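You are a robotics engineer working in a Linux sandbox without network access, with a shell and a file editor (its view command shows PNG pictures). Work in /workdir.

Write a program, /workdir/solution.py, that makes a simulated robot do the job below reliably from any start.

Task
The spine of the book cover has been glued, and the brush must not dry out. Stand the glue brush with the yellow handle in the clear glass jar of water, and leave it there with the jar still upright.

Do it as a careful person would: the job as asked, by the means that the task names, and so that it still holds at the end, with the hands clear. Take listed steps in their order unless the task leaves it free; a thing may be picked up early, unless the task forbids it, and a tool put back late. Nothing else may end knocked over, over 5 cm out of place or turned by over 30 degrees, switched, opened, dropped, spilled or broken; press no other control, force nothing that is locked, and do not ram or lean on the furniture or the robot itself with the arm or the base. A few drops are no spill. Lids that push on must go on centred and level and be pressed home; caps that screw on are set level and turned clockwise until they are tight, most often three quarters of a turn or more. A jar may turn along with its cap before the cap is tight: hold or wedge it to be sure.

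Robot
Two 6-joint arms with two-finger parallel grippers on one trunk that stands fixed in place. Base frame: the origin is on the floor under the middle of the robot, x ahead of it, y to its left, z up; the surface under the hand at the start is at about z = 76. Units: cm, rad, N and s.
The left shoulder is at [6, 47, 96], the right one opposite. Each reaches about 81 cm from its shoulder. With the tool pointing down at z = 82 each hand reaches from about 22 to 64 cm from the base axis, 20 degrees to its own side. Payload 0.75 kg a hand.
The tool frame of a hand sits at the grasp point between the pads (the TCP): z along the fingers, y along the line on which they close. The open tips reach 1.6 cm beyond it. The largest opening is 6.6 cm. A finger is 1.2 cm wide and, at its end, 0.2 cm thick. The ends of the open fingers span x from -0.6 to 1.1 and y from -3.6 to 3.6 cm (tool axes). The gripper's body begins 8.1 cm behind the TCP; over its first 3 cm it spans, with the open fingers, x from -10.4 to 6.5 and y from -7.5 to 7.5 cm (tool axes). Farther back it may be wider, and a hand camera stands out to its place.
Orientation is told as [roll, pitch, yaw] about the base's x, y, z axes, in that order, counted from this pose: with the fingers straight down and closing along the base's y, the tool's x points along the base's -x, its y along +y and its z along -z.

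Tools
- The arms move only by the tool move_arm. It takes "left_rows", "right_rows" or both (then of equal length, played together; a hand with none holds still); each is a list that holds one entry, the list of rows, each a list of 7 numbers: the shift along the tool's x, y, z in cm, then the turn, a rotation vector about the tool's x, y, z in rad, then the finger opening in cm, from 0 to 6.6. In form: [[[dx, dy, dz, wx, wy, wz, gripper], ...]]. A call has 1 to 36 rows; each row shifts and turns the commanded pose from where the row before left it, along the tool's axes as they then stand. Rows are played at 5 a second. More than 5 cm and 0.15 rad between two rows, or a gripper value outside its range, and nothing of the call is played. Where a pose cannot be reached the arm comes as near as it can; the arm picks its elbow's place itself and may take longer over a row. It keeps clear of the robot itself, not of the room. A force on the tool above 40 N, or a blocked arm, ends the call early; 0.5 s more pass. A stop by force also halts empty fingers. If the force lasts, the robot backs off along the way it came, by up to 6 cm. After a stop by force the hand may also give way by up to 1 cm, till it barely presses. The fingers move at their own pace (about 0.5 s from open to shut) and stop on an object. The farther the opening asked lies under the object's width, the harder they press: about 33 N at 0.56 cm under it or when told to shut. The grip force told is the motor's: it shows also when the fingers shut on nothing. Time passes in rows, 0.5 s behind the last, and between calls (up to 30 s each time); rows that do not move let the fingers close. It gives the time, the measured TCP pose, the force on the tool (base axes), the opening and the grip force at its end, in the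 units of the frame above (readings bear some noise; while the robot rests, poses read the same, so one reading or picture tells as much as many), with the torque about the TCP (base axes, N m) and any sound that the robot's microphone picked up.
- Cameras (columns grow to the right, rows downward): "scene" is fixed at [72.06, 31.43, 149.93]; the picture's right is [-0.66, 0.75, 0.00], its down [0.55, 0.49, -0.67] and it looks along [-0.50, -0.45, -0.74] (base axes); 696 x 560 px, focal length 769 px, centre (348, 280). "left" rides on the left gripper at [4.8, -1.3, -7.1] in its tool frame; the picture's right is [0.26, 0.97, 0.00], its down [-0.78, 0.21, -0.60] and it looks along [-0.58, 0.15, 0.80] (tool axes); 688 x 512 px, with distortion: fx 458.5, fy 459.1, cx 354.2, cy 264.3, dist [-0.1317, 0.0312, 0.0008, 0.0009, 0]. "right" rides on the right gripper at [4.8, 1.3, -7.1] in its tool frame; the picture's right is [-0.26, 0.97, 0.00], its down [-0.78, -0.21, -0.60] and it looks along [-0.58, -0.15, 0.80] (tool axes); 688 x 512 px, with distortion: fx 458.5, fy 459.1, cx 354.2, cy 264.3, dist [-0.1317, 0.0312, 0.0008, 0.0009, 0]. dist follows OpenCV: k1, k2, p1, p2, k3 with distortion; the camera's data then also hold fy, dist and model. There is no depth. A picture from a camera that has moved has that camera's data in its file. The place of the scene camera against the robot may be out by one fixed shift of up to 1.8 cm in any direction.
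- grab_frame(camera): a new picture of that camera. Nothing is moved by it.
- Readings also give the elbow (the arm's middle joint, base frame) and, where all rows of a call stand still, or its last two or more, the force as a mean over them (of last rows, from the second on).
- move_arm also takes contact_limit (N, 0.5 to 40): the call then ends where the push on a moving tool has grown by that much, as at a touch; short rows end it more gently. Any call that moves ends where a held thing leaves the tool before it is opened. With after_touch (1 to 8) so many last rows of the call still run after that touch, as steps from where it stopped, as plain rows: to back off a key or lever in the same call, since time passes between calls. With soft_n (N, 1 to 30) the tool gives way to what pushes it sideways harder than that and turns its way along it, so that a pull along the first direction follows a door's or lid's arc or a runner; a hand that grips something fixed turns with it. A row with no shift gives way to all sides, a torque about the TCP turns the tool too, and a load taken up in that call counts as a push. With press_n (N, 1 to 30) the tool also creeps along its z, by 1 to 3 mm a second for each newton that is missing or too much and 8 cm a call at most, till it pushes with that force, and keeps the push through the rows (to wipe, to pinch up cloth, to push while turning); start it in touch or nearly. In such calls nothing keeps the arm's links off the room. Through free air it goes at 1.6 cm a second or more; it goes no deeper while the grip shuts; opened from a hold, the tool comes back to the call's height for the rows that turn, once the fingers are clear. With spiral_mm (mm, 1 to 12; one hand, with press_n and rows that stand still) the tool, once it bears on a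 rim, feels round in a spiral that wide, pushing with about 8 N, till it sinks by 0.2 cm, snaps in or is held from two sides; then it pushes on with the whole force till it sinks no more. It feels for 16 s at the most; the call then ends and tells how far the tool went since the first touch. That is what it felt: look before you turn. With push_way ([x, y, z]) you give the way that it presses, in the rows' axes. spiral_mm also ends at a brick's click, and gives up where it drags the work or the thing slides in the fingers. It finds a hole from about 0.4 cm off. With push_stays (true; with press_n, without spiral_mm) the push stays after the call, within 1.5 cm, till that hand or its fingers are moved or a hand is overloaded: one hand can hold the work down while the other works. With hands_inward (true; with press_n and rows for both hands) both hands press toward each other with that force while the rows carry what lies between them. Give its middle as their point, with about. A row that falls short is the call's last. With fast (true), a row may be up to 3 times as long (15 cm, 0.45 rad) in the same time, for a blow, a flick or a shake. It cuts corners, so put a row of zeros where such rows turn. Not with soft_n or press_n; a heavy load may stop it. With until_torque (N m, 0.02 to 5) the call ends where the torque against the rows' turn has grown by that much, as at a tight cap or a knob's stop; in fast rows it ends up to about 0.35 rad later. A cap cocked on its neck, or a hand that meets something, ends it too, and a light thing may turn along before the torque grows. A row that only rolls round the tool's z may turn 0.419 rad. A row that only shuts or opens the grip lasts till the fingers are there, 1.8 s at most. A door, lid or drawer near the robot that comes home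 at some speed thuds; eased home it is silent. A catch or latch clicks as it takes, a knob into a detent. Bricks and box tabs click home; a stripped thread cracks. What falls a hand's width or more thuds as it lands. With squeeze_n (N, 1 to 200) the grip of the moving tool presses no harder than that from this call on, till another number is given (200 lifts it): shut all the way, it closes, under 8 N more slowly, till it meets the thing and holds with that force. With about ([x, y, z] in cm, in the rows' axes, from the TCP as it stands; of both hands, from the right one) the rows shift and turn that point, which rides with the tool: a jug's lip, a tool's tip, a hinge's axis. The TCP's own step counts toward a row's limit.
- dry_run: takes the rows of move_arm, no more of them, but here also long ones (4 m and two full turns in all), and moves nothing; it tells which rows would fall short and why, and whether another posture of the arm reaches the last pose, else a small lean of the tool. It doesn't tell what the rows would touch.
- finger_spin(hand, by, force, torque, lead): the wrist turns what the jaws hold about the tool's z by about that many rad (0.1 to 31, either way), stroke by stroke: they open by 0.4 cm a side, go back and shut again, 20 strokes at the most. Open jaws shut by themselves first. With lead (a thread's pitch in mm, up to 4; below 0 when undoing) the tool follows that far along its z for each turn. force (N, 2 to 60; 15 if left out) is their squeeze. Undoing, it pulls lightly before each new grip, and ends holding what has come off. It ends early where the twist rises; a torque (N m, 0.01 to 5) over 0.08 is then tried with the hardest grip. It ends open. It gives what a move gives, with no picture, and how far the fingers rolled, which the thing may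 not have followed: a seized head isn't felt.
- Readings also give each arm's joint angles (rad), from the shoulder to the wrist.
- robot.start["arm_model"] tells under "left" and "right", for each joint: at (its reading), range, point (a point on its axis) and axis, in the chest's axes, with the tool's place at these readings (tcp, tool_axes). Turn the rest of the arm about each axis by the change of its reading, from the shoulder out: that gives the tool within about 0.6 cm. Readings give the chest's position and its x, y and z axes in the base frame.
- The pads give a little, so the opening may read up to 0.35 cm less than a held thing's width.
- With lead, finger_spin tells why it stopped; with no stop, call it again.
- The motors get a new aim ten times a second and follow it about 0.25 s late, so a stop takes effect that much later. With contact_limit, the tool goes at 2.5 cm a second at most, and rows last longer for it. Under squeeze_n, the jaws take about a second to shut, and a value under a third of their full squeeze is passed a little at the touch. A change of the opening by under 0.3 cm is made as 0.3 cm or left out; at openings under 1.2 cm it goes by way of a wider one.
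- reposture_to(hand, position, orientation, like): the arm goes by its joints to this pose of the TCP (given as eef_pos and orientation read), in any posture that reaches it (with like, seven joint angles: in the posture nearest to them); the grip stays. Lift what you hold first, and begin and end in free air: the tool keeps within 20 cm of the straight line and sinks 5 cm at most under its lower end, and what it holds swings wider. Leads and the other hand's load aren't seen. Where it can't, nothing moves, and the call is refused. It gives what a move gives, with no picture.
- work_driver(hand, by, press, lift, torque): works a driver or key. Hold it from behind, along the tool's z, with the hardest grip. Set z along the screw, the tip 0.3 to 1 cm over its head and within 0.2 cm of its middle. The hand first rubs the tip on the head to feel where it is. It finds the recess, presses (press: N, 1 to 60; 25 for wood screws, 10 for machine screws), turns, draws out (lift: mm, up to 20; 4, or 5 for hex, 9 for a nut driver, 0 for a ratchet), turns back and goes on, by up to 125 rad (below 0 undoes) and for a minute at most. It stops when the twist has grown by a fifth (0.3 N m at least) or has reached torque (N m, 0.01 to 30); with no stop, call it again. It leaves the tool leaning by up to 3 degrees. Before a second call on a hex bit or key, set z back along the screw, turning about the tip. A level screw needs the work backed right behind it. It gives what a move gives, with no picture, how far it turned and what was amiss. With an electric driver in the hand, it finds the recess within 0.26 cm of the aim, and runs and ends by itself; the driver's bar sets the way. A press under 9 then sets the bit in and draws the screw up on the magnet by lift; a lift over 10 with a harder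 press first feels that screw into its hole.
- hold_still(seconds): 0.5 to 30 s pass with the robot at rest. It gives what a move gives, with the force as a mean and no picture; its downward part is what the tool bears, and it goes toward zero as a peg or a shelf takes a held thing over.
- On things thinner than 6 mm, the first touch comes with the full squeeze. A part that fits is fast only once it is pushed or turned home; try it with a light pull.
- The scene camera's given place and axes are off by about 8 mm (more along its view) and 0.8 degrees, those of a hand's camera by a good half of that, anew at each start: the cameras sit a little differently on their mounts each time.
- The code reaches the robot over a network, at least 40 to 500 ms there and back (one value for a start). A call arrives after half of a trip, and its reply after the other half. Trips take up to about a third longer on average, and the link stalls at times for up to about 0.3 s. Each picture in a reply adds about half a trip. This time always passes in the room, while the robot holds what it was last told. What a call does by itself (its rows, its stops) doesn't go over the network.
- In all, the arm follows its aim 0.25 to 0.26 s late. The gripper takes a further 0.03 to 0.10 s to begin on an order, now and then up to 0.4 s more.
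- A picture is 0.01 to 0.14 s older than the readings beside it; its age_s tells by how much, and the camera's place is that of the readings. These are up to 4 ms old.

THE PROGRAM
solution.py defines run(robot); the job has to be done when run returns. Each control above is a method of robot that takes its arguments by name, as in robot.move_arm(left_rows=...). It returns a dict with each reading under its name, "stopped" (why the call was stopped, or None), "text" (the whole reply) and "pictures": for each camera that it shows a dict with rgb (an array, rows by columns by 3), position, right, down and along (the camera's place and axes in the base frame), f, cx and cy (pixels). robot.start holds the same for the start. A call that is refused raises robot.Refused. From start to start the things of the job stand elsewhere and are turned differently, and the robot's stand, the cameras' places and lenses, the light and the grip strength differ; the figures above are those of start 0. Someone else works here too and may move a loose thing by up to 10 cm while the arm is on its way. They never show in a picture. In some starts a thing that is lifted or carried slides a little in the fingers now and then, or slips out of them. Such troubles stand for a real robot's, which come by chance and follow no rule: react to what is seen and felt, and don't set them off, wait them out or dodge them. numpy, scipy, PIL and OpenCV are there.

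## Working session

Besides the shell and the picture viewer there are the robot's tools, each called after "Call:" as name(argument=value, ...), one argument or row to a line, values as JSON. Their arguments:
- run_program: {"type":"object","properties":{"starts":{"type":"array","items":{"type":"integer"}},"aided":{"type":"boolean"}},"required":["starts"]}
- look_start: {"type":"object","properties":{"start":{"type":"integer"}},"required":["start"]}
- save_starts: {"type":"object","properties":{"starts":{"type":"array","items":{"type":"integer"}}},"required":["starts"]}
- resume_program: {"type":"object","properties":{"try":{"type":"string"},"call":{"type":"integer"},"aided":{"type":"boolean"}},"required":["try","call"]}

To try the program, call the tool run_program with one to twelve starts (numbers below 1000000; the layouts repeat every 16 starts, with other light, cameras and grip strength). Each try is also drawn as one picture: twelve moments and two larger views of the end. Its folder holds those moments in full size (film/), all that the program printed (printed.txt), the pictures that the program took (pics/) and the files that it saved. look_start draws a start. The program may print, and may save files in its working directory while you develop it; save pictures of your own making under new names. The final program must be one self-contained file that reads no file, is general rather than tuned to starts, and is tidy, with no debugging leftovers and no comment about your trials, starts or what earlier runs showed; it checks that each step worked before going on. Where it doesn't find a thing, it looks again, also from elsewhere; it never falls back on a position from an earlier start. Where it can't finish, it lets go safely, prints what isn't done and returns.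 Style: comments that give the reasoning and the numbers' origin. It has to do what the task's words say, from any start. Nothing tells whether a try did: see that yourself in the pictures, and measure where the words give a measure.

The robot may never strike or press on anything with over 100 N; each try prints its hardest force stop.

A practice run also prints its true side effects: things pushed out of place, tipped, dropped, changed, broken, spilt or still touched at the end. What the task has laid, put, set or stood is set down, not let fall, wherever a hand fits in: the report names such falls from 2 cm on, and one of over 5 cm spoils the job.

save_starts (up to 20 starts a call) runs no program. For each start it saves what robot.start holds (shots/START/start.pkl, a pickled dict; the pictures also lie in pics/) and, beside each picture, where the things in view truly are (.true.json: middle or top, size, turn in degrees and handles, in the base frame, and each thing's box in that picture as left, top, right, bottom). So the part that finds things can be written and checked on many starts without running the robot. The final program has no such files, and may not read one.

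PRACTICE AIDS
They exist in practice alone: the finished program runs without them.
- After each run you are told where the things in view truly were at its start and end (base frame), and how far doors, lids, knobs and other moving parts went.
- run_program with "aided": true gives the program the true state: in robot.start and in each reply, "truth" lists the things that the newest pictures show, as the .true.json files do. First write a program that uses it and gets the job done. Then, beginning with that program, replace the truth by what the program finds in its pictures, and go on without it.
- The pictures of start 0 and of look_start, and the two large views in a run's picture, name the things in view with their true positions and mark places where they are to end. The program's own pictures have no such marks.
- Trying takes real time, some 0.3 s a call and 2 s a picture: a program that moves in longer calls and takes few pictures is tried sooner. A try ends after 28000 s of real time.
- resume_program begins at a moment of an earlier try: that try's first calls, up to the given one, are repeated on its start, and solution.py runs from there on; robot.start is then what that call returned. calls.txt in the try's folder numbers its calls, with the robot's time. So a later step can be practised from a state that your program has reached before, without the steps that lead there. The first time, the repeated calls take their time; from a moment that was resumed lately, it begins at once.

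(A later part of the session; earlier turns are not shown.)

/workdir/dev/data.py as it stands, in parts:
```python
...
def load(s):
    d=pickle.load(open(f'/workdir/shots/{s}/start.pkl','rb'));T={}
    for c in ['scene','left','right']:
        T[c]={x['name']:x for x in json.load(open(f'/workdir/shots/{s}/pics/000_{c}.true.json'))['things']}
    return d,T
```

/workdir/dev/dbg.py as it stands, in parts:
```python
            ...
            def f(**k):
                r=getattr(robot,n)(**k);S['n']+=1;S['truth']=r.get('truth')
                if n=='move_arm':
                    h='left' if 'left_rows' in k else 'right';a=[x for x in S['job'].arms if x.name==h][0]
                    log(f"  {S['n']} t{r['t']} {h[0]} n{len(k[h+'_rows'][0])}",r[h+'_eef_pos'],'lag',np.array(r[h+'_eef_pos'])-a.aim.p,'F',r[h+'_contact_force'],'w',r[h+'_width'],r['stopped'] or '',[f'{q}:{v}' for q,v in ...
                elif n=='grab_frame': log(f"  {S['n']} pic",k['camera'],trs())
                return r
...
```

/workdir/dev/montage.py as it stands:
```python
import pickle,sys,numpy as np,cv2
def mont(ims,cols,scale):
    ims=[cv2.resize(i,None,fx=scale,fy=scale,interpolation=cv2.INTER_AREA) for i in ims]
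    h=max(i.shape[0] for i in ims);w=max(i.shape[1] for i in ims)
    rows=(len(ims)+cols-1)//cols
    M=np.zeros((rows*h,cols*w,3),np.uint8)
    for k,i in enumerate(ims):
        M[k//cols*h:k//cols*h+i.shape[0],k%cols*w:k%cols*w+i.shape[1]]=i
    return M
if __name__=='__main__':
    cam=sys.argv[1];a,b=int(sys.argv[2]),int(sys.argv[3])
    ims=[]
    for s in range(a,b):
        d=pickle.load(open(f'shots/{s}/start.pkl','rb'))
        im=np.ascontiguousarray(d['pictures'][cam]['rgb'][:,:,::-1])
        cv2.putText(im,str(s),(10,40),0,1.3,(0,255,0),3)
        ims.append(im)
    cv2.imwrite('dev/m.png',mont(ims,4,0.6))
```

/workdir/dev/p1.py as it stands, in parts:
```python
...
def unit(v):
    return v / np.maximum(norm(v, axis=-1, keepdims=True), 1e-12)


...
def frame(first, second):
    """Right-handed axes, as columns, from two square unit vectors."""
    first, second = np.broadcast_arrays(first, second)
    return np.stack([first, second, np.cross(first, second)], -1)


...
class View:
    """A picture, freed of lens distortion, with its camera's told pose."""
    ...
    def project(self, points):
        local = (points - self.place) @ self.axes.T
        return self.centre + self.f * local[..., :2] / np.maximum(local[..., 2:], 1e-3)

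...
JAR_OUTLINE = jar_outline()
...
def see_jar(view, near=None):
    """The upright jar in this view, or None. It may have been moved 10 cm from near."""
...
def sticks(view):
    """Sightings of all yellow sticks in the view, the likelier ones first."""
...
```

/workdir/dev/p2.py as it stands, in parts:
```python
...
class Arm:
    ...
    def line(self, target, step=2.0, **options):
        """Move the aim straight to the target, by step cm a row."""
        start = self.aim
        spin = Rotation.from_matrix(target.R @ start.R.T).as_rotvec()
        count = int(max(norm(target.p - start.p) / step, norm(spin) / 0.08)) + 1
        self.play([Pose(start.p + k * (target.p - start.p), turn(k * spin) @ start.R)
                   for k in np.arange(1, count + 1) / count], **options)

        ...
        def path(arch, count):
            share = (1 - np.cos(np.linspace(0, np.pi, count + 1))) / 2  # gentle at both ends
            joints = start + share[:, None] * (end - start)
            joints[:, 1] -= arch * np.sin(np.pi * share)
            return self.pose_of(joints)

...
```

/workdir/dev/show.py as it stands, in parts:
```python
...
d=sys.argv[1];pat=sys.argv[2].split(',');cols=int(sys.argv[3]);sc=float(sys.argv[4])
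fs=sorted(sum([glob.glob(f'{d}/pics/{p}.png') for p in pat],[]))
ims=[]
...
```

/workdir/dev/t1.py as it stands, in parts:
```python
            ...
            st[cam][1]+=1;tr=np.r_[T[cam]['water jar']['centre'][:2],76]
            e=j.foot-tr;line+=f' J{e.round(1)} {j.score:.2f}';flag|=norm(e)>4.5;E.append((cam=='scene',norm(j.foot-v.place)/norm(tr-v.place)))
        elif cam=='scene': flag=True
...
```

```bash
cd /workdir && cut -c1-260 runs/009_start6/dbg.txt | head -90
```

```text
__init__ None
see_jar [47.87 12.94 77.11] 0.75
see_jar None
see_jar [46.98 15.5  75.25] 0.76
survey jar[47.43 14.22 76.  ] c[ 39.32 -15.32  76.4 ] tip[32.39 -9.11 76.4 ] yaw138 el0
pick_up right side1 tilt10 sw0 grip13.0 merit 1.00 stand [ 0.78 80.01  0.  ]
  1 t5.6 l n17 [34.09, 51.97, 102.85] lag [ 0.35  0.03 -0.6 ] F [15.0, 1.4, 1.8] w 6.61   B[40.0, -15.7, 76.4] y138.0 t0 z[76.0, 76.8] J[47.6, 13.4, 80.8] t0
  2 t8.0 r n9 [38.83, -14.55, 92.35] lag [0.08 0.26 0.77] F [2.3, 2.2, 4.5] w 3.61   B[40.0, -15.7, 76.4] y138.0 t0 z[76.0, 76.8] J[47.6, 13.4, 80.8] t0
  3 pic right B[40.0, -15.7, 76.4] y138.0 t0 z[76.0, 76.8] J[47.6, 13.4, 80.8] t0
camera_side_error -0.25
fit_lying c[ 38.89 -14.75  76.29] tip[32.22 -8.28 76.29] yaw136 el0 misfit 0.2 marks [6.0, 18.6]
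  4 t10.3 r n6 [41.76, -17.42, 85.4] lag [0.14 0.31 0.7 ] F [-4.9, -2.0, 3.2] w 3.61   B[40.0, -15.7, 76.4] y138.0 t0 z[76.0, 76.8] J[47.6, 13.4, 80.8] t0
  5 pic right B[40.0, -15.7, 76.4] y138.0 t0 z[76.0, 76.8] J[47.6, 13.4, 80.8] t0
camera_side_error -0.18
fit_lying c[ 39.67 -14.7   76.62] tip[33.02 -8.21 76.62] yaw136 el0 misfit 1.2 marks [18.6]
  6 t11.8 r n3 [42.27, -17.54, 81.7] lag [-0.06  0.2   0.6 ] F [-5.1, -3.9, 4.5] w 3.61   B[40.0, -15.7, 76.4] y138.0 t0 z[76.0, 76.8] J[47.6, 13.4, 80.8] t0
  7 pic right B[40.0, -15.7, 76.4] y138.0 t0 z[76.0, 76.8] J[47.6, 13.4, 80.8] t0
camera_side_error None
fit_lying c[ 39.66 -14.9   76.81] tip[33.02 -8.39 76.81] yaw136 el0 misfit 1.5 marks [18.6]
  8 t13.3 r n2 [42.73, -17.46, 79.71] lag [0.22 0.38 0.71] F [4.6, 3.3, 5.3] w 3.61   B[40.0, -15.7, 76.4] y138.0 t0 z[76.0, 76.8] J[47.6, 13.4, 80.8] t0
  9 pic right B[40.0, -15.7, 76.4] y138.0 t0 z[76.0, 76.8] J[47.6, 13.4, 80.8] t0
camera_side_error None
fit_lying c[ 39.6  -14.91  76.97] tip[32.97 -8.39 76.97] yaw135 el0 misfit 1.8 marks [18.6]
  10 t14.6 r n2 [42.73, -17.5, 79.45] lag [0.22 0.34 0.7 ] F [3.4, 1.4, 6.0] w 3.61   B[40.0, -15.7, 76.4] y138.0 t0 z[76.0, 76.8] J[47.6, 13.4, 80.8] t0
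  11 t15.7 r n2 [42.71, -17.51, 79.24] lag [0.2  0.33 0.74] F [2.9, 1.4, 5.3] w 3.61   B[40.0, -15.7, 76.4] y138.0 t0 z[76.0, 76.8] J[47.6, 13.4, 80.8] t0
  12 t16.7 r n2 [42.74, -17.54, 78.94] lag [0.23 0.3  0.69] F [3.8, 2.1, 4.9] w 3.61   B[40.0, -15.7, 76.4] y138.0 t0 z[76.0, 76.8] J[47.6, 13.4, 80.8] t0
  13 t17.8 r n2 [42.67, -17.57, 78.65] lag [0.16 0.27 0.65] F [-0.6, -1.2, 5.8] w 3.61   B[40.0, -15.7, 76.4] y138.0 t0 z[76.0, 76.8] J[47.6, 13.4, 80.8] t0
  14 t18.8 r n2 [42.74, -17.52, 78.52] lag [0.23 0.32 0.77] F [4.0, 1.8, 5.7] w 3.61   B[40.0, -15.7, 76.4] y138.0 t0 z[76.0, 76.8] J[47.6, 13.4, 80.8] t0
  15 t19.9 r n2 [42.72, -17.54, 78.3] lag [0.21 0.3  0.8 ] F [3.7, 2.3, 5.0] w 3.61   B[40.0, -15.7, 76.4] y138.0 t0 z[76.0, 76.8] J[47.6, 13.4, 80.8] t0
  16 t20.9 r n2 [42.71, -17.56, 77.96] lag [0.2  0.28 0.71] F [2.6, 2.0, 4.8] w 3.61   B[40.0, -15.7, 76.4] y138.0 t0 z[76.0, 76.8] J[47.6, 13.4, 80.8] t0
  17 t22.0 r n2 [42.7, -17.59, 77.82] lag [0.19 0.25 0.82] F [-0.6, -2.3, 9.6] w 3.57   B[40.0, -15.7, 76.4] y138.0 t0 z[76.0, 76.8] J[47.6, 13.4, 80.8] t0
  18 t23.0 r n2 [42.72, -17.58, 77.81] lag [0.21 0.26 1.06] F [-1.8, -1.2, 11.6] w 3.53   B[40.0, -15.7, 76.4] y138.0 t0 z[76.0, 76.8] J[47.6, 13.4, 80.8] t0
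  19 t24.1 r n2 [42.73, -17.58, 77.81] lag [0.22 0.26 1.31] F [-4.4, -4.6, 16.1] w 3.53   B[40.0, -15.7, 76.4] y138.0 t0 z[76.0, 76.8] J[47.6, 13.4, 80.8] t0
  20 t24.9 r n1 [42.72, -17.58, 77.81] lag [0.21 0.26 0.69] F [-3.9, -3.1, 8.3] w 3.53   B[40.0, -15.7, 76.4] y138.0 t0 z[76.0, 76.8] J[47.6, 13.4, 80.8] t0
  21 pic right B[40.0, -15.7, 76.4] y138.0 t0 z[76.0, 76.8] J[47.6, 13.4, 80.8] t0
camera_side_error None
fit_lying c[ 39.51 -14.86  77.09] tip[32.89 -8.33 77.09] yaw135 el0 misfit 1.9 marks [18.6]
  22 t27.0 r n5 [42.74, -17.56, 77.82] lag [0.23 0.28 0.7 ] F [-0.1, 1.3, 8.3] w 0.72   B[40.2, -15.3, 76.4] y139.0 t0 z[76.0, 76.8] J[47.6, 13.4, 80.8] t0
  23 t28.9 r n6 [41.92, -18.08, 80.65] lag [-0.59 -0.24 -1.47] F [-0.7, -1.3, -9.4] w 0.72   B[39.5, -16.0, 78.7] y139.0 t9 z[77.0, 80.4] J[47.6, 13.4, 80.8] t0
  24 t30.5 r n5 [42.19, -17.89, 89.56] lag [-0.32 -0.05 -1.56] F [-1.2, 0.4, -7.8] w 0.72   B[39.9, -15.9, 87.6] y138.0 t9 z[85.8, 89.4] J[47.6, 13.4, 80.8] t0
  25 t31.8 l n3 [33.82, 51.95, 102.96] lag [ 0.08  0.01 -0.49] F [4.1, 0.8, -0.6] w 6.61   B[39.9, -15.8, 87.7] y138.0 t9 z[85.9, 89.5] J[47.6, 13.4, 80.8] t0
  26 t36.9 r n22 [46.46, 13.4, 104.1] lag [ 0.06 -0.23  0.11] F [-10.5, -23.6, 0.6] w 0.72   B[46.9, 15.4, 101.6] y17.0 t99 z[92.3, 110.9] J[47.6, 13.4, 80.8] t0
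  27 pic scene B[46.9, 15.4, 101.6] y17.0 t99 z[92.3, 110.9] J[47.6, 13.4, 80.8] t0
see_jar [47.87 12.96 77.06] 0.75
see_held [6.0, 2.2, 18.6]
  28 t42.1 l n21 [50.22, 31.73, 102.54] lag [-0.18  0.27  0.13] F [-18.7, 4.8, -6.0] w 6.61   B[46.9, 15.5, 101.7] y18.0 t99 z[92.4, 110.9] J[47.6, 13.4, 80.8] t0
  29 pic left B[46.9, 15.5, 101.7] y18.0 t99 z[92.4, 110.9] J[47.6, 13.4, 80.8] t0
see_jar None
  30 t47.1 l n19 [21.13, 18.77, 103.16] lag [-0.   -0.02 -0.21] F [5.3, -11.6, 3.6] w 6.61   B[46.7, 15.7, 101.9] y19.0 t100 z[92.6, 111.1] J[47.6, 13.4, 80.8] t0
  31 pic left B[46.7, 15.7, 101.9] y19.0 t100 z[92.6, 111.1] J[47.6, 13.4, 80.8] t0
see_jar [48.52 16.12 74.7 ] 0.64
see_held [6.0, 2.2]
  32 t48.4 r n1 [46.25, 13.71, 104.37] lag [-0.15  0.08  0.38] F [-5.4, -12.1, 1.4] w 0.72   B[46.7, 15.7, 101.8] y19.0 t100 z[92.6, 111.1] J[47.6, 13.4, 80.8] t0
fit_held n2 c[ 47.69  14.81 101.42] tip[49.02 15.31 92.23] yaw20 el81 jar[48.27 12.54 76.  ] rel[-0.59  2.27 25.42] misfit 0.35 side1 tilt19 sw2 grip12.1 ERR[ 0.31 -0.03 -0.38]
  33 t50.1 r n5 [47.34, 11.74, 97.59] lag [-0.09  0.22 -2.01] F [9.6, 22.8, -5.0] w 0.72   B[47.4, 13.5, 94.7] y-75.0 t89 z[85.4, 104.0] J[47.6, 13.4, 80.8] t0
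  34 pic scene B[47.4, 13.5, 94.6] y-77.0 t89 z[85.3, 104.0] J[47.6, 13.4, 80.8] t0
see_jar [47.83 12.97 77.05] 0.72
see_held [6.0, 2.2, 18.6]
  35 pic left B[47.4, 13.4, 94.6] y-77.0 t89 z[85.3, 104.0] J[47.6, 13.4, 80.8] t0
see_jar [48.62 16.09 74.61] 0.54
see_held [6.0, 2.2]
  36 t51.8 r n1 [47.33, 11.71, 97.54] lag [-0.1   0.19 -2.06] F [8.6, 20.7, -4.6] w 0.72   B[47.4, 13.4, 94.6] y-77.0 t89 z[85.3, 104.0] J[47.6, 13.4, 80.8] t0
fit_held n2 c[48.36 12.55 94.36] tip[48.38 12.2  85.07] yaw-88 el88 jar[48.59 12.44 76.  ] rel[-0.22  0.11 18.36] misfit 0.32 side1 tilt19 sw2 grip12.1 ERR[-0.02  0.11 -0.24]
stand_in_jar [30.  0.]
  37 t52.7 r n1 [47.55, 11.57, 97.0] lag [-0.11  0.27 -2.  ] F [9.3, 22.5, -4.4] w 0.72   B[47.5, 13.5, 94.1] y134.0 t90 z[84.8, 103.4] J[47.6, 13.4, 80.8] t0
  38 t55.2 r n9 [47.67, 11.49, 92.96] lag [0.   0.28 0.92] F [3.0, 3.8, 4.7] w 0.72   B[47.6, 13.7, 90.1] y62.0 t92 z[80.8, 99.4] J[47.6, 13.4, 80.8] t0
  39 t58.6 r n14 [47.61, 11.18, 88.66] lag [ 0.05 -0.02  0.59] F [-8.7, -17.7, 7.2] w 0.72   B[47.4, 13.3, 85.7] y-89.0 t90 z[76.4, 95.0] J[47.6, 13.4, 80.8] t0
  40 t60.5 r n5 [47.59, 11.19, 88.38] lag [ 0.03 -0.01  0.31] F [-8.5, -18.4, 6.5] w 3.61   B[48.1, 15.4, 84.2] y-101.0 t57 z[76.2, 92.2] J[47.6, 13.4, 80.8] t0
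  41 t62.7 r n7 [42.46, 8.13, 89.05] lag [ 0.1  -0.07 -2.02] F [10.3, 19.2, -8.2] w 3.61   B[48.1, 15.4, 84.2] y-101.0 t57 z[76.2, 92.2] J[47.6, 13.4, 80.8] t0
  42 t64.6 r n6 [39.12, 6.5, 99.4] lag [ 0.22  0.3  -1.67] F [9.1, 18.0, -4.9] w 3.61   B[48.1, 15.4, 84.2] y-101.0 t57 z[76.2, 92.2] J[47.6, 13.4, 80.8] t0
  43 t71.8 r n33 [34.11, -52.08, 103.07] lag [ 0.27  0.04 -0.48] F [15.8, -2.6, 2.7] w 6.61   B[48.1, 15.4, 84.2] y-101.0 t57 z[76.2, 92.2] J[47.6, 13.4, 80.8] t0
  44 pic scene B[48.1, 15.4, 84.2] y-101.0 t57 z[76.2, 92.2] J[47.6, 13.4, 80.8] t0
see_jar [47.84 13.02 77.09] 0.66
see_standing True
  45 pic left B[48.1, 15.4, 84.2] y-101.0 t57 z[76.2, 92.2] J[47.6, 13.4, 80.8] t0
see_jar [48.59 16.13 74.66] 0.52
see_standing True
>>> Done: the brush stands in the upright jar.
```

```bash
cd /workdir && tail -5 runs/002_start0/printed.txt | cut -c1-1200; head -8 runs/007_start2/printed.txt | cut -c1-400; grep -h "fit_held\|pick_up" runs/009_*/dbg.txt | cut -c1-200
```

```text
right_gripper_force: 0.1
right_joint angles: [1.107, 0.634, 0.0, 1.007, -0.436, 0.881, -2.463]
right_elbow: [16.11, -26.79, 116.7]
chest position: [-0.01, -0.0, 96.0]
chest axes: [[1.0, 0.0, 0.0], [0.0, 1.0, 0.0], [0.0, 0.0, 1.0]]
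84.75 right hand would fall short: row 2 (row 2: the arm would meet the robot's body; short by 0.3 cm and 0.0 rad; no clear posture reac
20.19 right hand would fall short: row 4 (row 4: the arm would meet the robot's body; short by 0.4 cm and 0.0 rad; no clear posture reac
23.11 right hand would fall short: row 4 (row 4: the arm would meet the robot's body; short by 0.4 cm and 0.0 rad; no clear posture reac
19.84 right hand would fall short: row 4 (row 4: the arm would meet the robot's body; short by 0.4 cm and 0.0 rad; no clear posture reac
27.06 right hand would fall short: row 4 (row 4: the arm would meet the robot's body; short by 0.3 cm and 0.0 rad; no clear posture reac
18.98 right hand would fall short: row 4 (row 4: the arm would meet the robot's body; short by 0.3 cm and 0.0 rad; no clear posture reac
57.22 right hand would fall short: row 2 (row 2: joint 2 at its end (1 is at the shoulder); short by 0.4 cm and 0.0 rad; no clear postur
pick_up left side1 tilt0 sw0 grip13.0 merit 1.00 stand [ 1.  0. 20.]
fit_held n2 c[ 43.92   8.78 100.79] tip[46.07 10.72 91.95] yaw42 el72 jar[43.33  9.29 76.  ] rel[ 0.58 -0.51 24.79] misfit 0.20 side1 tilt2 sw-2 grip11.4 ERR[ 0.08 -0.11 -0.41]
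fit_held n2 c[41.52  6.95 94.9 ] tip[43.14  9.43 86.08] yaw57 el71 jar[43.42  9.27 76.  ] rel[-1.9  -2.33 18.9 ] misfit 0.18 side1 tilt3 sw-2 grip11.4 ERR[-0.1   0.07 -0.3 ]
pick_up left side1 tilt-10 sw0 grip13.0 merit 0.63 stand [ 0.62 30.   20.  ]
pick_up left side1 tilt-10 sw0 grip13.0 merit 0.63 stand [ 0.62 30.   20.  ]
pick_up left side1 tilt-10 sw0 grip13.0 merit 0.63 stand [ 0.62 30.   20.  ]
pick_up left side1 tilt-10 sw0 grip13.0 merit 0.63 stand [ 0.62 30.   20.  ]
pick_up left side1 tilt-10 sw0 grip13.0 merit 0.63 stand [ 0.62 30.   20.  ]
pick_up left side1 tilt-10 sw0 grip13.0 merit 0.63 stand [ 0.62 30.   20.  ]
pick_up left side1 tilt-10 sw0 grip13.0 merit 0.63 stand [ 0.62 30.   20.  ]
pick_up left side1 tilt-10 sw0 grip13.0 merit 0.63 stand [ 0.62 30.   20.  ]
pick_up left side1 tilt-10 sw0 grip13.0 merit 0.63 stand [ 0.62 30.   20.  ]
pick_up left side1 tilt-10 sw0 grip13.0 merit 0.63 stand [ 0.62 30.   20.  ]
pick_up left side1 tilt0 sw0 grip13.0 merit 1.00 stand [ 1.  0. 20.]
pick_up left side1 tilt0 sw0 grip13.0 merit 1.00 stand [ 1.  0. 20.]
fit_held n2 c[38.52 20.56 96.83] tip[37.55 19.31 87.67] yaw-128 el80 jar[35.76 17.63 76.  ] rel[ 2.76  2.93 20.83] misfit 0.29 side1 tilt10 sw2 grip14.2 ERR[-0.14 -0.27 -0.17]
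fit_held n2 c[37.81 20.03 96.34] tip[35.94 17.62 87.55] yaw-128 el71 jar[35.95 17.59 76.  ] rel[ 1.87  2.43 20.34] misfit 0.25 side1 tilt10 sw3 grip14.0 ERR[-0.23 -0.27 -0.06]
pick_up right side1 tilt0 sw0 grip13.0 merit 1.00 stand [ 1. 10. 20.]
fit_held n2 c[40.72  8.68 96.03] tip[41.3   5.15 87.45] yaw-81 el67 jar[41.69  5.02 76.  ] rel[-0.97  3.66 20.03] misfit 0.36 side1 tilt-2 sw-1 grip16.4 ERR[-0.37 -0.04 -0.27]
pick_up right side1 tilt10 sw0 grip13.0 merit 1.00 stand [ 0.78 80.01  0.  ]
fit_held n2 c[ 47.69  14.81 101.42] tip[49.02 15.31 92.23] yaw20 el81 jar[48.27 12.54 76.  ] rel[-0.59  2.27 25.42] misfit 0.35 side1 tilt19 sw2 grip12.1 ERR[ 0.31 -0.03 -0.38]
fit_held n2 c[48.36 12.55 94.36] tip[48.38 12.2  85.07] yaw-88 el88 jar[48.59 12.44 76.  ] rel[-0.22  0.11 18.36] misfit 0.32 side1 tilt19 sw2 grip12.1 ERR[-0.02  0.11 -0.24]
pick_up right side1 tilt-10 sw0 grip13.0 merit 0.72 stand [ 0.62 40.   20.  ]
pick_up left side-1 tilt20 sw0 grip13.0 merit 1.00 stand [ 1.  0. 20.]
fit_held n2 c[39.78 11.4  97.06] tip[43.   13.23 88.53] yaw30 el67 jar[42.45 13.94 76.  ] rel[-2.67 -2.54 21.06] misfit 0.25 side-1 tilt16 sw1 grip13.7 ERR[ 0.13 -0.14 -0.24]
pick_up right side1 tilt0 sw0 grip13.0 merit 1.00 stand [ 1.  0. 20.]
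pick_up left side-1 tilt30 sw0 grip13.0 merit 1.00 stand [ 1.  0. 20.]
fit_held n2 c[48.85 19.2  95.22] tip[46.79 16.85 86.46] yaw-131 el70 jar[48.96 17.48 76.  ] rel[-0.1   1.72 19.22] misfit 1.38 side-1 tilt31 sw3 grip14.2 ERR[-0.1  -0.28 -0.28]
fit_held n2 c[49.95 19.76 96.29] tip[48.27 17.06 87.55] yaw-122 el70 jar[48.43 16.98 76.  ] rel[ 1.52  2.78 20.29] misfit 0.42 side-1 tilt31 sw2 grip14.3 ERR[-0.08 -0.32 -0.11]
```

```bash
cd /workdir && for s in 2 7 9 15; do echo == $s; grep -B1 -A5 -m1 "w 0.[5-8]" runs/009_start$s/dbg.txt | cut -c1-200; done
```

```text
== 2
fit_lying c[ 27.68 -10.61  75.8 ] tip[36.84 -8.99 75.8 ] yaw10 el0 misfit 3.0 marks []
  21 t33.1 r n5 [24.16, -11.01, 77.76] lag [0.25 0.08 0.59] F [0.0, -0.7, 5.2] w 0.65   B[29.6, -9.6, 76.4] y10.0 t0 z[76.0, 76.8] J[40.3, 6.3, 80.8] t0
  22 t35.0 r n6 [23.81, -11.7, 81.04] lag [-0.1  -0.61 -1.13] F [-0.1, -1.0, -9.2] w 0.65   B[29.3, -10.4, 79.6] y10.0 t2 z[79.1, 80.1] J[40.3, 6.3, 80.8] t0
  23 t36.7 r n5 [23.88, -11.55, 90.13] lag [-0.03 -0.46 -1.04] F [-0.6, -0.2, -9.6] w 0.65   B[29.6, -10.4, 88.8] y9.0 t3 z[88.3, 89.2] J[40.3, 6.3, 80.8] t0
  24 t38.0 l n3 [33.79, 51.9, 102.86] lag [ 0.04 -0.05 -0.63] F [4.1, 0.6, -1.0] w 6.61   B[29.7, -10.3, 88.9] y9.0 t3 z[88.5, 89.4] J[40.3, 6.3, 80.8] t0
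  25 t43.1 r n22 [40.57, 10.07, 103.08] lag [-0.35 -0.1   0.11] F [-15.6, -16.8, -0.8] w 0.65   B[39.6, 9.9, 96.3] y-83.0 t68 z[87.5, 105.1] J[40.3, 6.3, 80.8] t0
  26 pic scene B[39.6, 10.0, 96.3] y-83.0 t68 z[87.5, 105.1] J[40.3, 6.3, 80.8] t0
== 7
fit_lying c[44.39 -8.25 77.01] tip[ 50.   -15.67  77.01] yaw-53 el0 misfit 1.7 marks [6.0, 2.2]
  38 t56.3 l n5 [41.71, -5.3, 78.08] lag [-0.12 -0.42  0.53] F [-5.7, 5.8, 6.7] w 0.7   B[43.9, -8.6, 76.4] y-56.0 t1 z[76.0, 76.8] J[42.1, 13.5, 80.8] t0
  39 t58.1 l n6 [41.4, -4.41, 79.77] lag [-0.43  0.47 -2.78] F [-1.0, 1.4, -8.1] w 0.7   B[43.5, -7.6, 78.0] y-57.0 t2 z[77.5, 78.5] J[42.1, 13.5, 80.8] t0
  40 t59.8 l n5 [41.73, -4.71, 88.78] lag [-0.1   0.17 -2.77] F [-0.6, 0.5, -7.4] w 0.7   B[43.9, -8.0, 87.1] y-56.0 t2 z[86.6, 87.5] J[42.1, 13.5, 80.8] t0
  41 t61.0 r n3 [33.91, -51.86, 102.97] lag [ 0.04 -0.05 -0.56] F [5.2, -1.3, -0.3] w 6.61   B[43.9, -8.0, 87.3] y-56.0 t2 z[86.8, 87.8] J[42.1, 13.5, 80.8] t0
  42 t65.8 l n21 [39.27, 11.17, 101.79] lag [ 0.33 -0.33 -1.53] F [18.7, -12.6, -0.3] w 0.7   B[39.3, 11.1, 97.1] y29.0 t66 z[88.5, 105.8] J[42.1, 13.5, 80.8] t0
  43 pic scene B[39.3, 11.1, 97.2] y29.0 t66 z[88.5, 105.8] J[42.1, 13.5, 80.8] t0
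== 9
fit_lying c[47.83 -5.63 78.37] tip[ 50.32 -14.6   78.37] yaw-75 el0 misfit 3.9 marks []
  14 t20.0 l n5 [46.27, -2.68, 78.3] lag [-0.37 -0.08 -1.16] F [10.8, -12.2, -0.2] w 0.65   B[46.9, -8.1, 76.4] y-80.0 t3 z[76.0, 76.8] J[48.8, 17.1, 80.8] t0
  15 t21.8 l n6 [46.12, -2.12, 81.6] lag [-0.52  0.48 -2.86] F [-0.3, -0.2, -9.7] w 0.65   B[46.9, -7.4, 79.6] y-80.0 t2 z[79.0, 80.2] J[48.8, 17.1, 80.8] t0
  16 t23.4 l n5 [46.56, -2.55, 90.71] lag [-0.08  0.05 -2.75] F [0.3, -1.4, -8.6] w 0.65   B[47.5, -7.8, 88.7] y-79.0 t2 z[88.1, 89.3] J[48.8, 17.1, 80.8] t0
  17 t24.6 r n3 [33.98, -52.08, 103.02] lag [ 0.13 -0.03 -0.48] F [5.9, -1.4, -0.3] w 6.59   B[47.6, -7.8, 88.8] y-79.0 t3 z[88.2, 89.4] J[48.8, 17.1, 80.8] t0
  18 t28.6 l n17 [49.32, 19.4, 100.82] lag [ 0.31 -0.29 -1.73] F [20.5, -21.2, 2.8] w 0.62   B[48.8, 19.0, 95.4] y-129.0 t70 z[86.5, 104.3] J[48.8, 17.1, 80.8] t0
  19 pic scene B[48.8, 19.0, 95.4] y-129.0 t70 z[86.5, 104.3] J[48.8, 17.1, 80.8] t0
== 15
fit_lying c[36.64  2.14 76.28] tip[27.8   5.02 76.28] yaw162 el0 misfit 3.5 marks [18.6]
  50 t62.1 l n5 [40.2, 1.44, 77.52] lag [ 0.25 -0.06  0.23] F [7.5, -10.2, 6.9] w 0.71   B[36.6, 2.7, 76.4] y167.0 t1 z[76.0, 76.8] J[35.7, 18.6, 80.8] t0
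  51 t63.9 l n6 [39.58, 2.22, 79.68] lag [-0.37  0.72 -2.61] F [-2.5, 4.8, -7.7] w 0.71   B[35.9, 3.5, 78.2] y167.0 t5 z[77.0, 79.3] J[35.7, 18.6, 80.8] t0
  52 t65.7 l n5 [39.71, 1.83, 88.82] lag [-0.24  0.33 -2.47] F [-3.9, 6.8, -9.4] w 0.71   B[35.9, 3.2, 87.3] y166.0 t6 z[86.0, 88.6] J[35.7, 18.6, 80.8] t0
  53 t66.9 r n3 [33.68, -51.7, 103.39] lag [-0.03  0.06 -0.21] F [-2.8, 0.2, -0.3] w 6.6   B[35.9, 3.1, 87.6] y166.0 t6 z[86.3, 88.9] J[35.7, 18.6, 80.8] t0
  54 t71.5 l n20 [38.47, 20.14, 101.92] lag [ 0.2  -0.34 -1.04] F [10.0, -18.1, -3.5] w 0.71   B[38.7, 21.8, 96.9] y-127.0 t79 z[87.6, 106.1] J[35.7, 18.6, 80.8] t0
  55 pic scene B[38.7, 21.8, 96.9] y-127.0 t79 z[87.6, 106.1] J[35.7, 18.6, 80.8] t0
```

```bash
cd /workdir && for s in 2 9; do echo == $s; grep -v "^  [0-9]* t.* n2 " runs/009_start$s/dbg.txt | head -42 | cut -c1-170; done; cd dev; python3 -c "
import glob;print([f.split('/')[-1] for f in sorted(glob.glob('../runs/009_start2/pics/*.png'))],[f.split('/')[-1] for f in sorted(glob.glob('../runs/009_start9/pics/*.png'))])"
```

```text
== 2
__init__ None
see_jar [40.53  5.68 77.18] 0.68
see_jar None
see_jar [42.44  8.22 76.16] 0.68
survey jar[41.49  6.95 76.  ] c[28.97 -9.71 76.4 ] tip[38.13 -8.09 76.4 ] yaw10 el0
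pick_up right side1 tilt0 sw0 grip13.0 merit 1.00 stand [ 1. 10. 20.]
  1 t5.8 l n18 [34.08, 51.87, 102.74] lag [ 0.33 -0.08 -0.75] F [15.5, 2.2, 2.2] w 6.61   B[29.6, -10.0, 76.4] y10.0 t0 z[76.0, 76.8] J[40.3, 6.3, 80.8] t0
  2 t13.8 r n36 [32.9, -9.3, 92.06] lag [ 0.1  -0.22  0.37] F [-8.8, -13.0, -1.4] w 3.61   B[29.6, -10.0, 76.4] y10.0 t0 z[76.0, 76.8] J[40.3, 6.3, 80.8] t0
  4 pic right B[29.6, -10.0, 76.4] y10.0 t0 z[76.0, 76.8] J[40.3, 6.3, 80.8] t0
camera_side_error -0.14
fit_lying c[27.76 -9.99 76.43] tip[36.89 -8.23 76.43] yaw11 el0 misfit 0.2 marks [6.0, 2.2]
  5 t17.5 r n8 [24.23, -10.86, 84.53] lag [ 0.25 -0.23 -0.82] F [7.4, 13.9, -4.2] w 3.61   B[29.6, -10.0, 76.4] y10.0 t0 z[76.0, 76.8] J[40.3, 6.3, 80.8] t0
  6 pic right B[29.6, -10.0, 76.4] y10.0 t0 z[76.0, 76.8] J[40.3, 6.3, 80.8] t0
camera_side_error -0.35
fit_lying c[ 27.82 -10.3   76.43] tip[36.95 -8.56 76.43] yaw11 el0 misfit 0.6 marks []
  8 pic right B[29.6, -10.0, 76.4] y10.0 t0 z[76.0, 76.8] J[40.3, 6.3, 80.8] t0
camera_side_error -0.49
fit_lying c[ 27.85 -10.27  76.44] tip[37.   -8.56 76.44] yaw11 el0 misfit 1.0 marks []
  9 t20.6 r n3 [24.05, -11.02, 79.04] lag [0.14 0.07 0.49] F [-2.8, -3.3, 5.2] w 3.61   B[29.6, -10.0, 76.4] y10.0 t0 z[76.0, 76.8] J[40.3, 6.3, 80.8] t0
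  10 pic right B[29.6, -10.0, 76.4] y10.0 t0 z[76.0, 76.8] J[40.3, 6.3, 80.8] t0
camera_side_error -0.37
fit_lying c[ 27.76 -10.47  76.13] tip[36.91 -8.81 76.13] yaw10 el0 misfit 1.9 marks []
  19 t30.8 r n1 [24.16, -10.97, 77.77] lag [0.25 0.12 0.6 ] F [1.9, 3.0, 8.1] w 3.53   B[29.6, -10.0, 76.4] y10.0 t0 z[76.0, 76.8] J[40.3, 6.3, 80.8] t0
  20 pic right B[29.6, -10.0, 76.4] y10.0 t0 z[76.0, 76.8] J[40.3, 6.3, 80.8] t0
camera_side_error -0.22
fit_lying c[ 27.68 -10.61  75.8 ] tip[36.84 -8.99 75.8 ] yaw10 el0 misfit 3.0 marks []
  21 t33.1 r n5 [24.16, -11.01, 77.76] lag [0.25 0.08 0.59] F [0.0, -0.7, 5.2] w 0.65   B[29.6, -9.6, 76.4] y10.0 t0 z[76.0, 76.8] J[40.3, 6.3, 80.8] t0
  22 t35.0 r n6 [23.81, -11.7, 81.04] lag [-0.1  -0.61 -1.13] F [-0.1, -1.0, -9.2] w 0.65   B[29.3, -10.4, 79.6] y10.0 t2 z[79.1, 80.1] J[40.3, 6.3, 80.8] t0
  23 t36.7 r n5 [23.88, -11.55, 90.13] lag [-0.03 -0.46 -1.04] F [-0.6, -0.2, -9.6] w 0.65   B[29.6, -10.4, 88.8] y9.0 t3 z[88.3, 89.2] J[40.3, 6.3, 80.8] t0
  24 t38.0 l n3 [33.79, 51.9, 102.86] lag [ 0.04 -0.05 -0.63] F [4.1, 0.6, -1.0] w 6.61   B[29.7, -10.3, 88.9] y9.0 t3 z[88.5, 89.4] J[40.3, 6.3, 80.8] t0
  25 t43.1 r n22 [40.57, 10.07, 103.08] lag [-0.35 -0.1   0.11] F [-15.6, -16.8, -0.8] w 0.65   B[39.6, 9.9, 96.3] y-83.0 t68 z[87.5, 105.1] J[40.3, 6.3, 80.8] t0
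  26 pic scene B[39.6, 10.0, 96.3] y-83.0 t68 z[87.5, 105.1] J[40.3, 6.3, 80.8] t0
see_jar [40.55  5.67 77.22] 0.67
see_held [6.0, 2.2]
  27 t48.2 l n19 [21.94, 10.44, 99.52] lag [0.08 0.08 0.35] F [0.1, 1.8, 3.4] w 6.61   B[39.7, 10.0, 96.3] y-83.0 t68 z[87.5, 105.1] J[40.3, 6.3, 80.8] t0
  28 pic left B[39.7, 10.0, 96.3] y-83.0 t68 z[87.5, 105.1] J[40.3, 6.3, 80.8] t0
see_jar [42.43  6.36 76.71] 0.51
see_held [6.0, 2.2]
  29 t49.6 r n1 [40.66, 10.1, 103.13] lag [-0.26 -0.07  0.16] F [-9.7, -10.1, 1.0] w 0.65   B[39.7, 10.0, 96.3] y-83.0 t68 z[87.5, 105.1] J[40.3, 6.3, 80.8] t0
fit_held n2 c[40.72  8.68 96.03] tip[41.3   5.15 87.45] yaw-81 el67 jar[41.69  5.02 76.  ] rel[-0.97  3.66 20.03] misfit 0.36 side1 tilt-2 sw-1 grip16.4 ERR[-0.37 -0.04 -
stand_in_jar [100.  20.]
  30 t51.2 r n4 [41.14, 9.4, 101.03] lag [-0.21  0.09  0.79] F [2.8, 2.4, 4.9] w 0.65   B[40.0, 9.6, 94.2] y-82.0 t71 z[85.2, 103.1] J[40.3, 6.3, 80.8] t0
== 9
__init__ None
see_jar [47.23 17.79 75.53] 0.79
see_jar None
see_jar [47.51 15.91 75.91] 0.46
survey jar[47.37 16.85 76.  ] c[47.36 -6.95 76.4 ] tip[ 49.57 -15.98  76.4 ] yaw-76 el0
pick_up left side-1 tilt30 sw0 grip13.0 merit 1.00 stand [ 1.  0. 20.]
  1 t6.2 r n20 [34.2, -52.04, 102.9] lag [ 0.35  0.01 -0.6 ] F [14.4, -3.4, 2.1] w 6.59   B[48.5, -7.5, 76.4] y-77.0 t0 z[76.0, 76.8] J[48.8, 17.1, 80.8] t0
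  2 t10.1 l n17 [44.5, 4.96, 92.16] lag [ 0.05 -0.04  0.72] F [-0.7, -0.6, 6.5] w 3.59   B[48.5, -7.5, 76.4] y-77.0 t0 z[76.0, 76.8] J[48.8, 17.1, 80.8] t0
  3 pic left B[48.5, -7.5, 76.4] y-77.0 t0 z[76.0, 76.8] J[48.8, 17.1, 80.8] t0
camera_side_error 0.35
fit_lying c[49.37 -8.66 76.44] tip[ 51.96 -17.59  76.44] yaw-74 el0 misfit 0.3 marks [6.0, 2.2]
  4 t12.7 l n9 [48.27, -4.27, 85.26] lag [0.15 0.21 0.51] F [-20.3, 21.3, 1.0] w 3.59   B[48.5, -7.5, 76.4] y-77.0 t0 z[76.0, 76.8] J[48.8, 17.1, 80.8] t0
  5 pic left B[48.5, -7.5, 76.4] y-77.0 t0 z[76.0, 76.8] J[48.8, 17.1, 80.8] t0
camera_side_error 0.32
fit_lying c[48.2  -8.53 76.52] tip[ 50.76 -17.47  76.52] yaw-74 el0 misfit 1.5 marks [6.0, 2.2]
  6 t14.0 l n3 [47.22, -4.7, 81.87] lag [ 0.36 -0.09  0.82] F [3.4, -3.6, 5.3] w 3.59   B[48.5, -7.5, 76.4] y-77.0 t0 z[76.0, 76.8] J[48.8, 17.1, 80.8] t0
  7 pic left B[48.5, -7.5, 76.4] y-77.0 t0 z[76.0, 76.8] J[48.8, 17.1, 80.8] t0
camera_side_error 0.35
fit_lying c[48.16 -6.83 77.52] tip[ 50.66 -15.79  77.52] yaw-74 el0 misfit 2.6 marks [6.0, 2.2]
  9 pic left B[48.5, -7.5, 76.4] y-77.0 t0 z[76.0, 76.8] J[48.8, 17.1, 80.8] t0
camera_side_error None
fit_lying c[47.77 -5.54 78.54] tip[ 50.25 -14.5   78.54] yaw-75 el0 misfit 4.3 marks []
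  12 t18.1 l n1 [46.32, -2.8, 78.34] lag [-0.32 -0.2  -1.12] F [18.2, -20.4, -3.9] w 3.59   B[48.5, -7.5, 76.4] y-77.0 t0 z[76.0, 76.8] J[48.8, 17.1, 80.8] t0
  13 pic left B[48.5, -7.5, 76.4] y-77.0 t0 z[76.0, 76.8] J[48.8, 17.1, 80.8] t0
camera_side_error 0.27
fit_lying c[47.83 -5.63 78.37] tip[ 50.32 -14.6   78.37] yaw-75 el0 misfit 3.9 marks []
  14 t20.0 l n5 [46.27, -2.68, 78.3] lag [-0.37 -0.08 -1.16] F [10.8, -12.2, -0.2] w 0.65   B[46.9, -8.1, 76.4] y-80.0 t3 z[76.0, 76.8] J[48.8, 17.1, 80.8] t0
  15 t21.8 l n6 [46.12, -2.12, 81.6] lag [-0.52  0.48 -2.86] F [-0.3, -0.2, -9.7] w 0.65   B[46.9, -7.4, 79.6] y-80.0 t2 z[79.0, 80.2] J[48.8, 17.1, 80.8] t0
  16 t23.4 l n5 [46.56, -2.55, 90.71] lag [-0.08  0.05 -2.75] F [0.3, -1.4, -8.6] w 0.65   B[47.5, -7.8, 88.7] y-79.0 t2 z[88.1, 89.3] J[48.8, 17.1, 80.8] t0
  17 t24.6 r n3 [33.98, -52.08, 103.02] lag [ 0.13 -0.03 -0.48] F [5.9, -1.4, -0.3] w 6.59   B[47.6, -7.8, 88.8] y-79.0 t3 z[88.2, 89.4] J[48.8, 17.1, 80.8] t0
  18 t28.6 l n17 [49.32, 19.4, 100.82] lag [ 0.31 -0.29 -1.73] F [20.5, -21.2, 2.8] w 0.62   B[48.8, 19.0, 95.4] y-129.0 t70 z[86.5, 104.3] J[48.8, 17.1, 80.8] t0
  19 pic scene B[48.8, 19.0, 95.4] y-129.0 t70 z[86.5, 104.3] J[48.8, 17.1, 80.8] t0
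see_jar [47.25 17.74 75.57] 0.64
see_held [6.0, 2.2]
  20 t33.9 r n22 [20.44, -6.09, 109.22] lag [-0.07 -0.34  0.44] F [-2.9, -12.5, -4.3] w 6.59   B[48.8, 19.1, 95.5] y-129.0 t70 z[86.6, 104.4] J[48.8, 17.1, 80.8] t0
  21 pic right B[48.8, 19.1, 95.5] y-129.0 t70 z[86.6, 104.4] J[48.8, 17.1, 80.8] t0
see_jar [46.92 15.1  74.04] 0.48
see_held [6.0, 2.2, 18.6]
  22 t34.9 l n1 [49.25, 19.49, 100.9] lag [ 0.24 -0.2  -1.65] F [15.0, -15.9, 0.3] w 0.62   B[48.8, 19.1, 95.5] y-129.0 t70 z[86.6, 104.4] J[48.8, 17.1, 80.8] t0
fit_held n2 c[48.85 19.2  95.22] tip[46.79 16.85 86.46] yaw-131 el70 jar[48.96 17.48 76.  ] rel[-0.1   1.72 19.22] misfit 1.38 side-1 tilt31 sw3 grip14.2 ERR[-0.1  -0.28 
  23 t36.2 l n3 [50.65, 20.78, 101.78] lag [ 0.23 -0.19 -1.79] F [19.2, -19.5, 3.3] w 0.62   B[50.4, 20.2, 96.4] y-121.0 t69 z[87.5, 105.2] J[48.8, 17.1, 80.8] t0
  24 pic scene B[50.4, 20.2, 96.4] y-121.0 t69 z[87.5, 105.2] J[48.8, 17.1, 80.8] t0
['000_left.png', '000_right.png', '000_scene.png', '006_right.png', '008_right.png', '011_right.png', '013_right.png', '025_right.png', '033_scene.png', '035_left.png', '048_scene.png', '049_left.png'] ['000_left.png', '000_right.png', '000_scene.png', '004_left.png', '007_left.png', '009_left.png', '011_left.png', '016_left.png', '024_scene.png', '027_right.png', '030_scene.png', '031_right.png', '043_scene.png', '044_right.png']
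```

```bash
cd /workdir && cat > dev/ov.py <<'E'
# overlay stick sightings on run pictures:  ov.py rundir 'glob,..' cols scale
import sys,glob,cv2,os,json
sys.path.insert(0,'/workdir/dev')
from p1 import *
from montage import mont
d=sys.argv[1];pat=sys.argv[2].split(',');cols=int(sys.argv[3]);sc=float(sys.argv[4])
fs=sorted(sum([glob.glob(f'{d}/pics/{p}.png') for p in pat],[]))
ims=[]
for f in fs:
    p=json.load(open(f[:-4]+'.json'));p['rgb']=cv2.imread(f)[:,:,::-1];v=View(f[:-4].split('_')[-1],p)
    im=v.rgb[:,:,::-1].copy()
    for s in list(sticks(v))[:1]:
        cv2.line(im,*[tuple(e.round().astype(int).tolist()) for e in s.ends],(0,255,0),1)
        for m in s.marks.values(): cv2.circle(im,tuple(m.round().astype(int).tolist()),6,(255,255,0),2)
    if len(sys.argv)>5:
        j=see_jar(v)
        if j:
            across = unit(np.cross(j.axis, v.place - j.foot));ax=frame(np.cross(across, j.axis), across).T
            for q in v.project(j.foot+JAR_OUTLINE[:,:3]@ax): cv2.circle(im,tuple(q.round().astype(int).tolist()),1,(0,255,0),-1)
            cv2.putText(im,f'{j.score:.2f}',(5,60),0,1,(0,255,0),2)
    cv2.putText(im,f.split('/')[-3][-9:]+' '+os.path.basename(f)[:-4],(5,30),0,1,(0,255,0),2);ims.append(im)
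cv2.imwrite('/workdir/dev/m.png',mont(ims,cols,sc))
E
python3 dev/ov.py runs/009_start9 '004*,007*,009*,011*,016*' 3 0.55
```

```text
(no output)
```

View /workdir/dev/m.png

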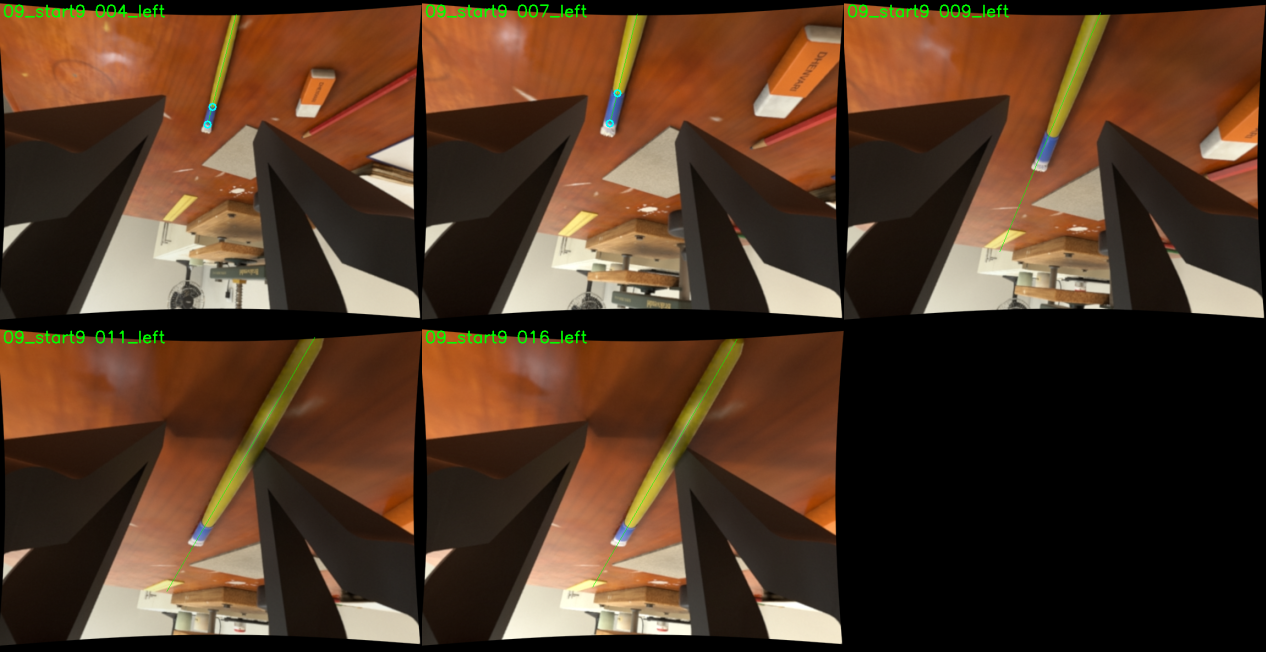

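```bash
cd /workdir && python3 dev/ov.py runs/009_start2 '006*,008*,011*,013*,025*,035*' 3 0.55
```

```text
(no output)
```

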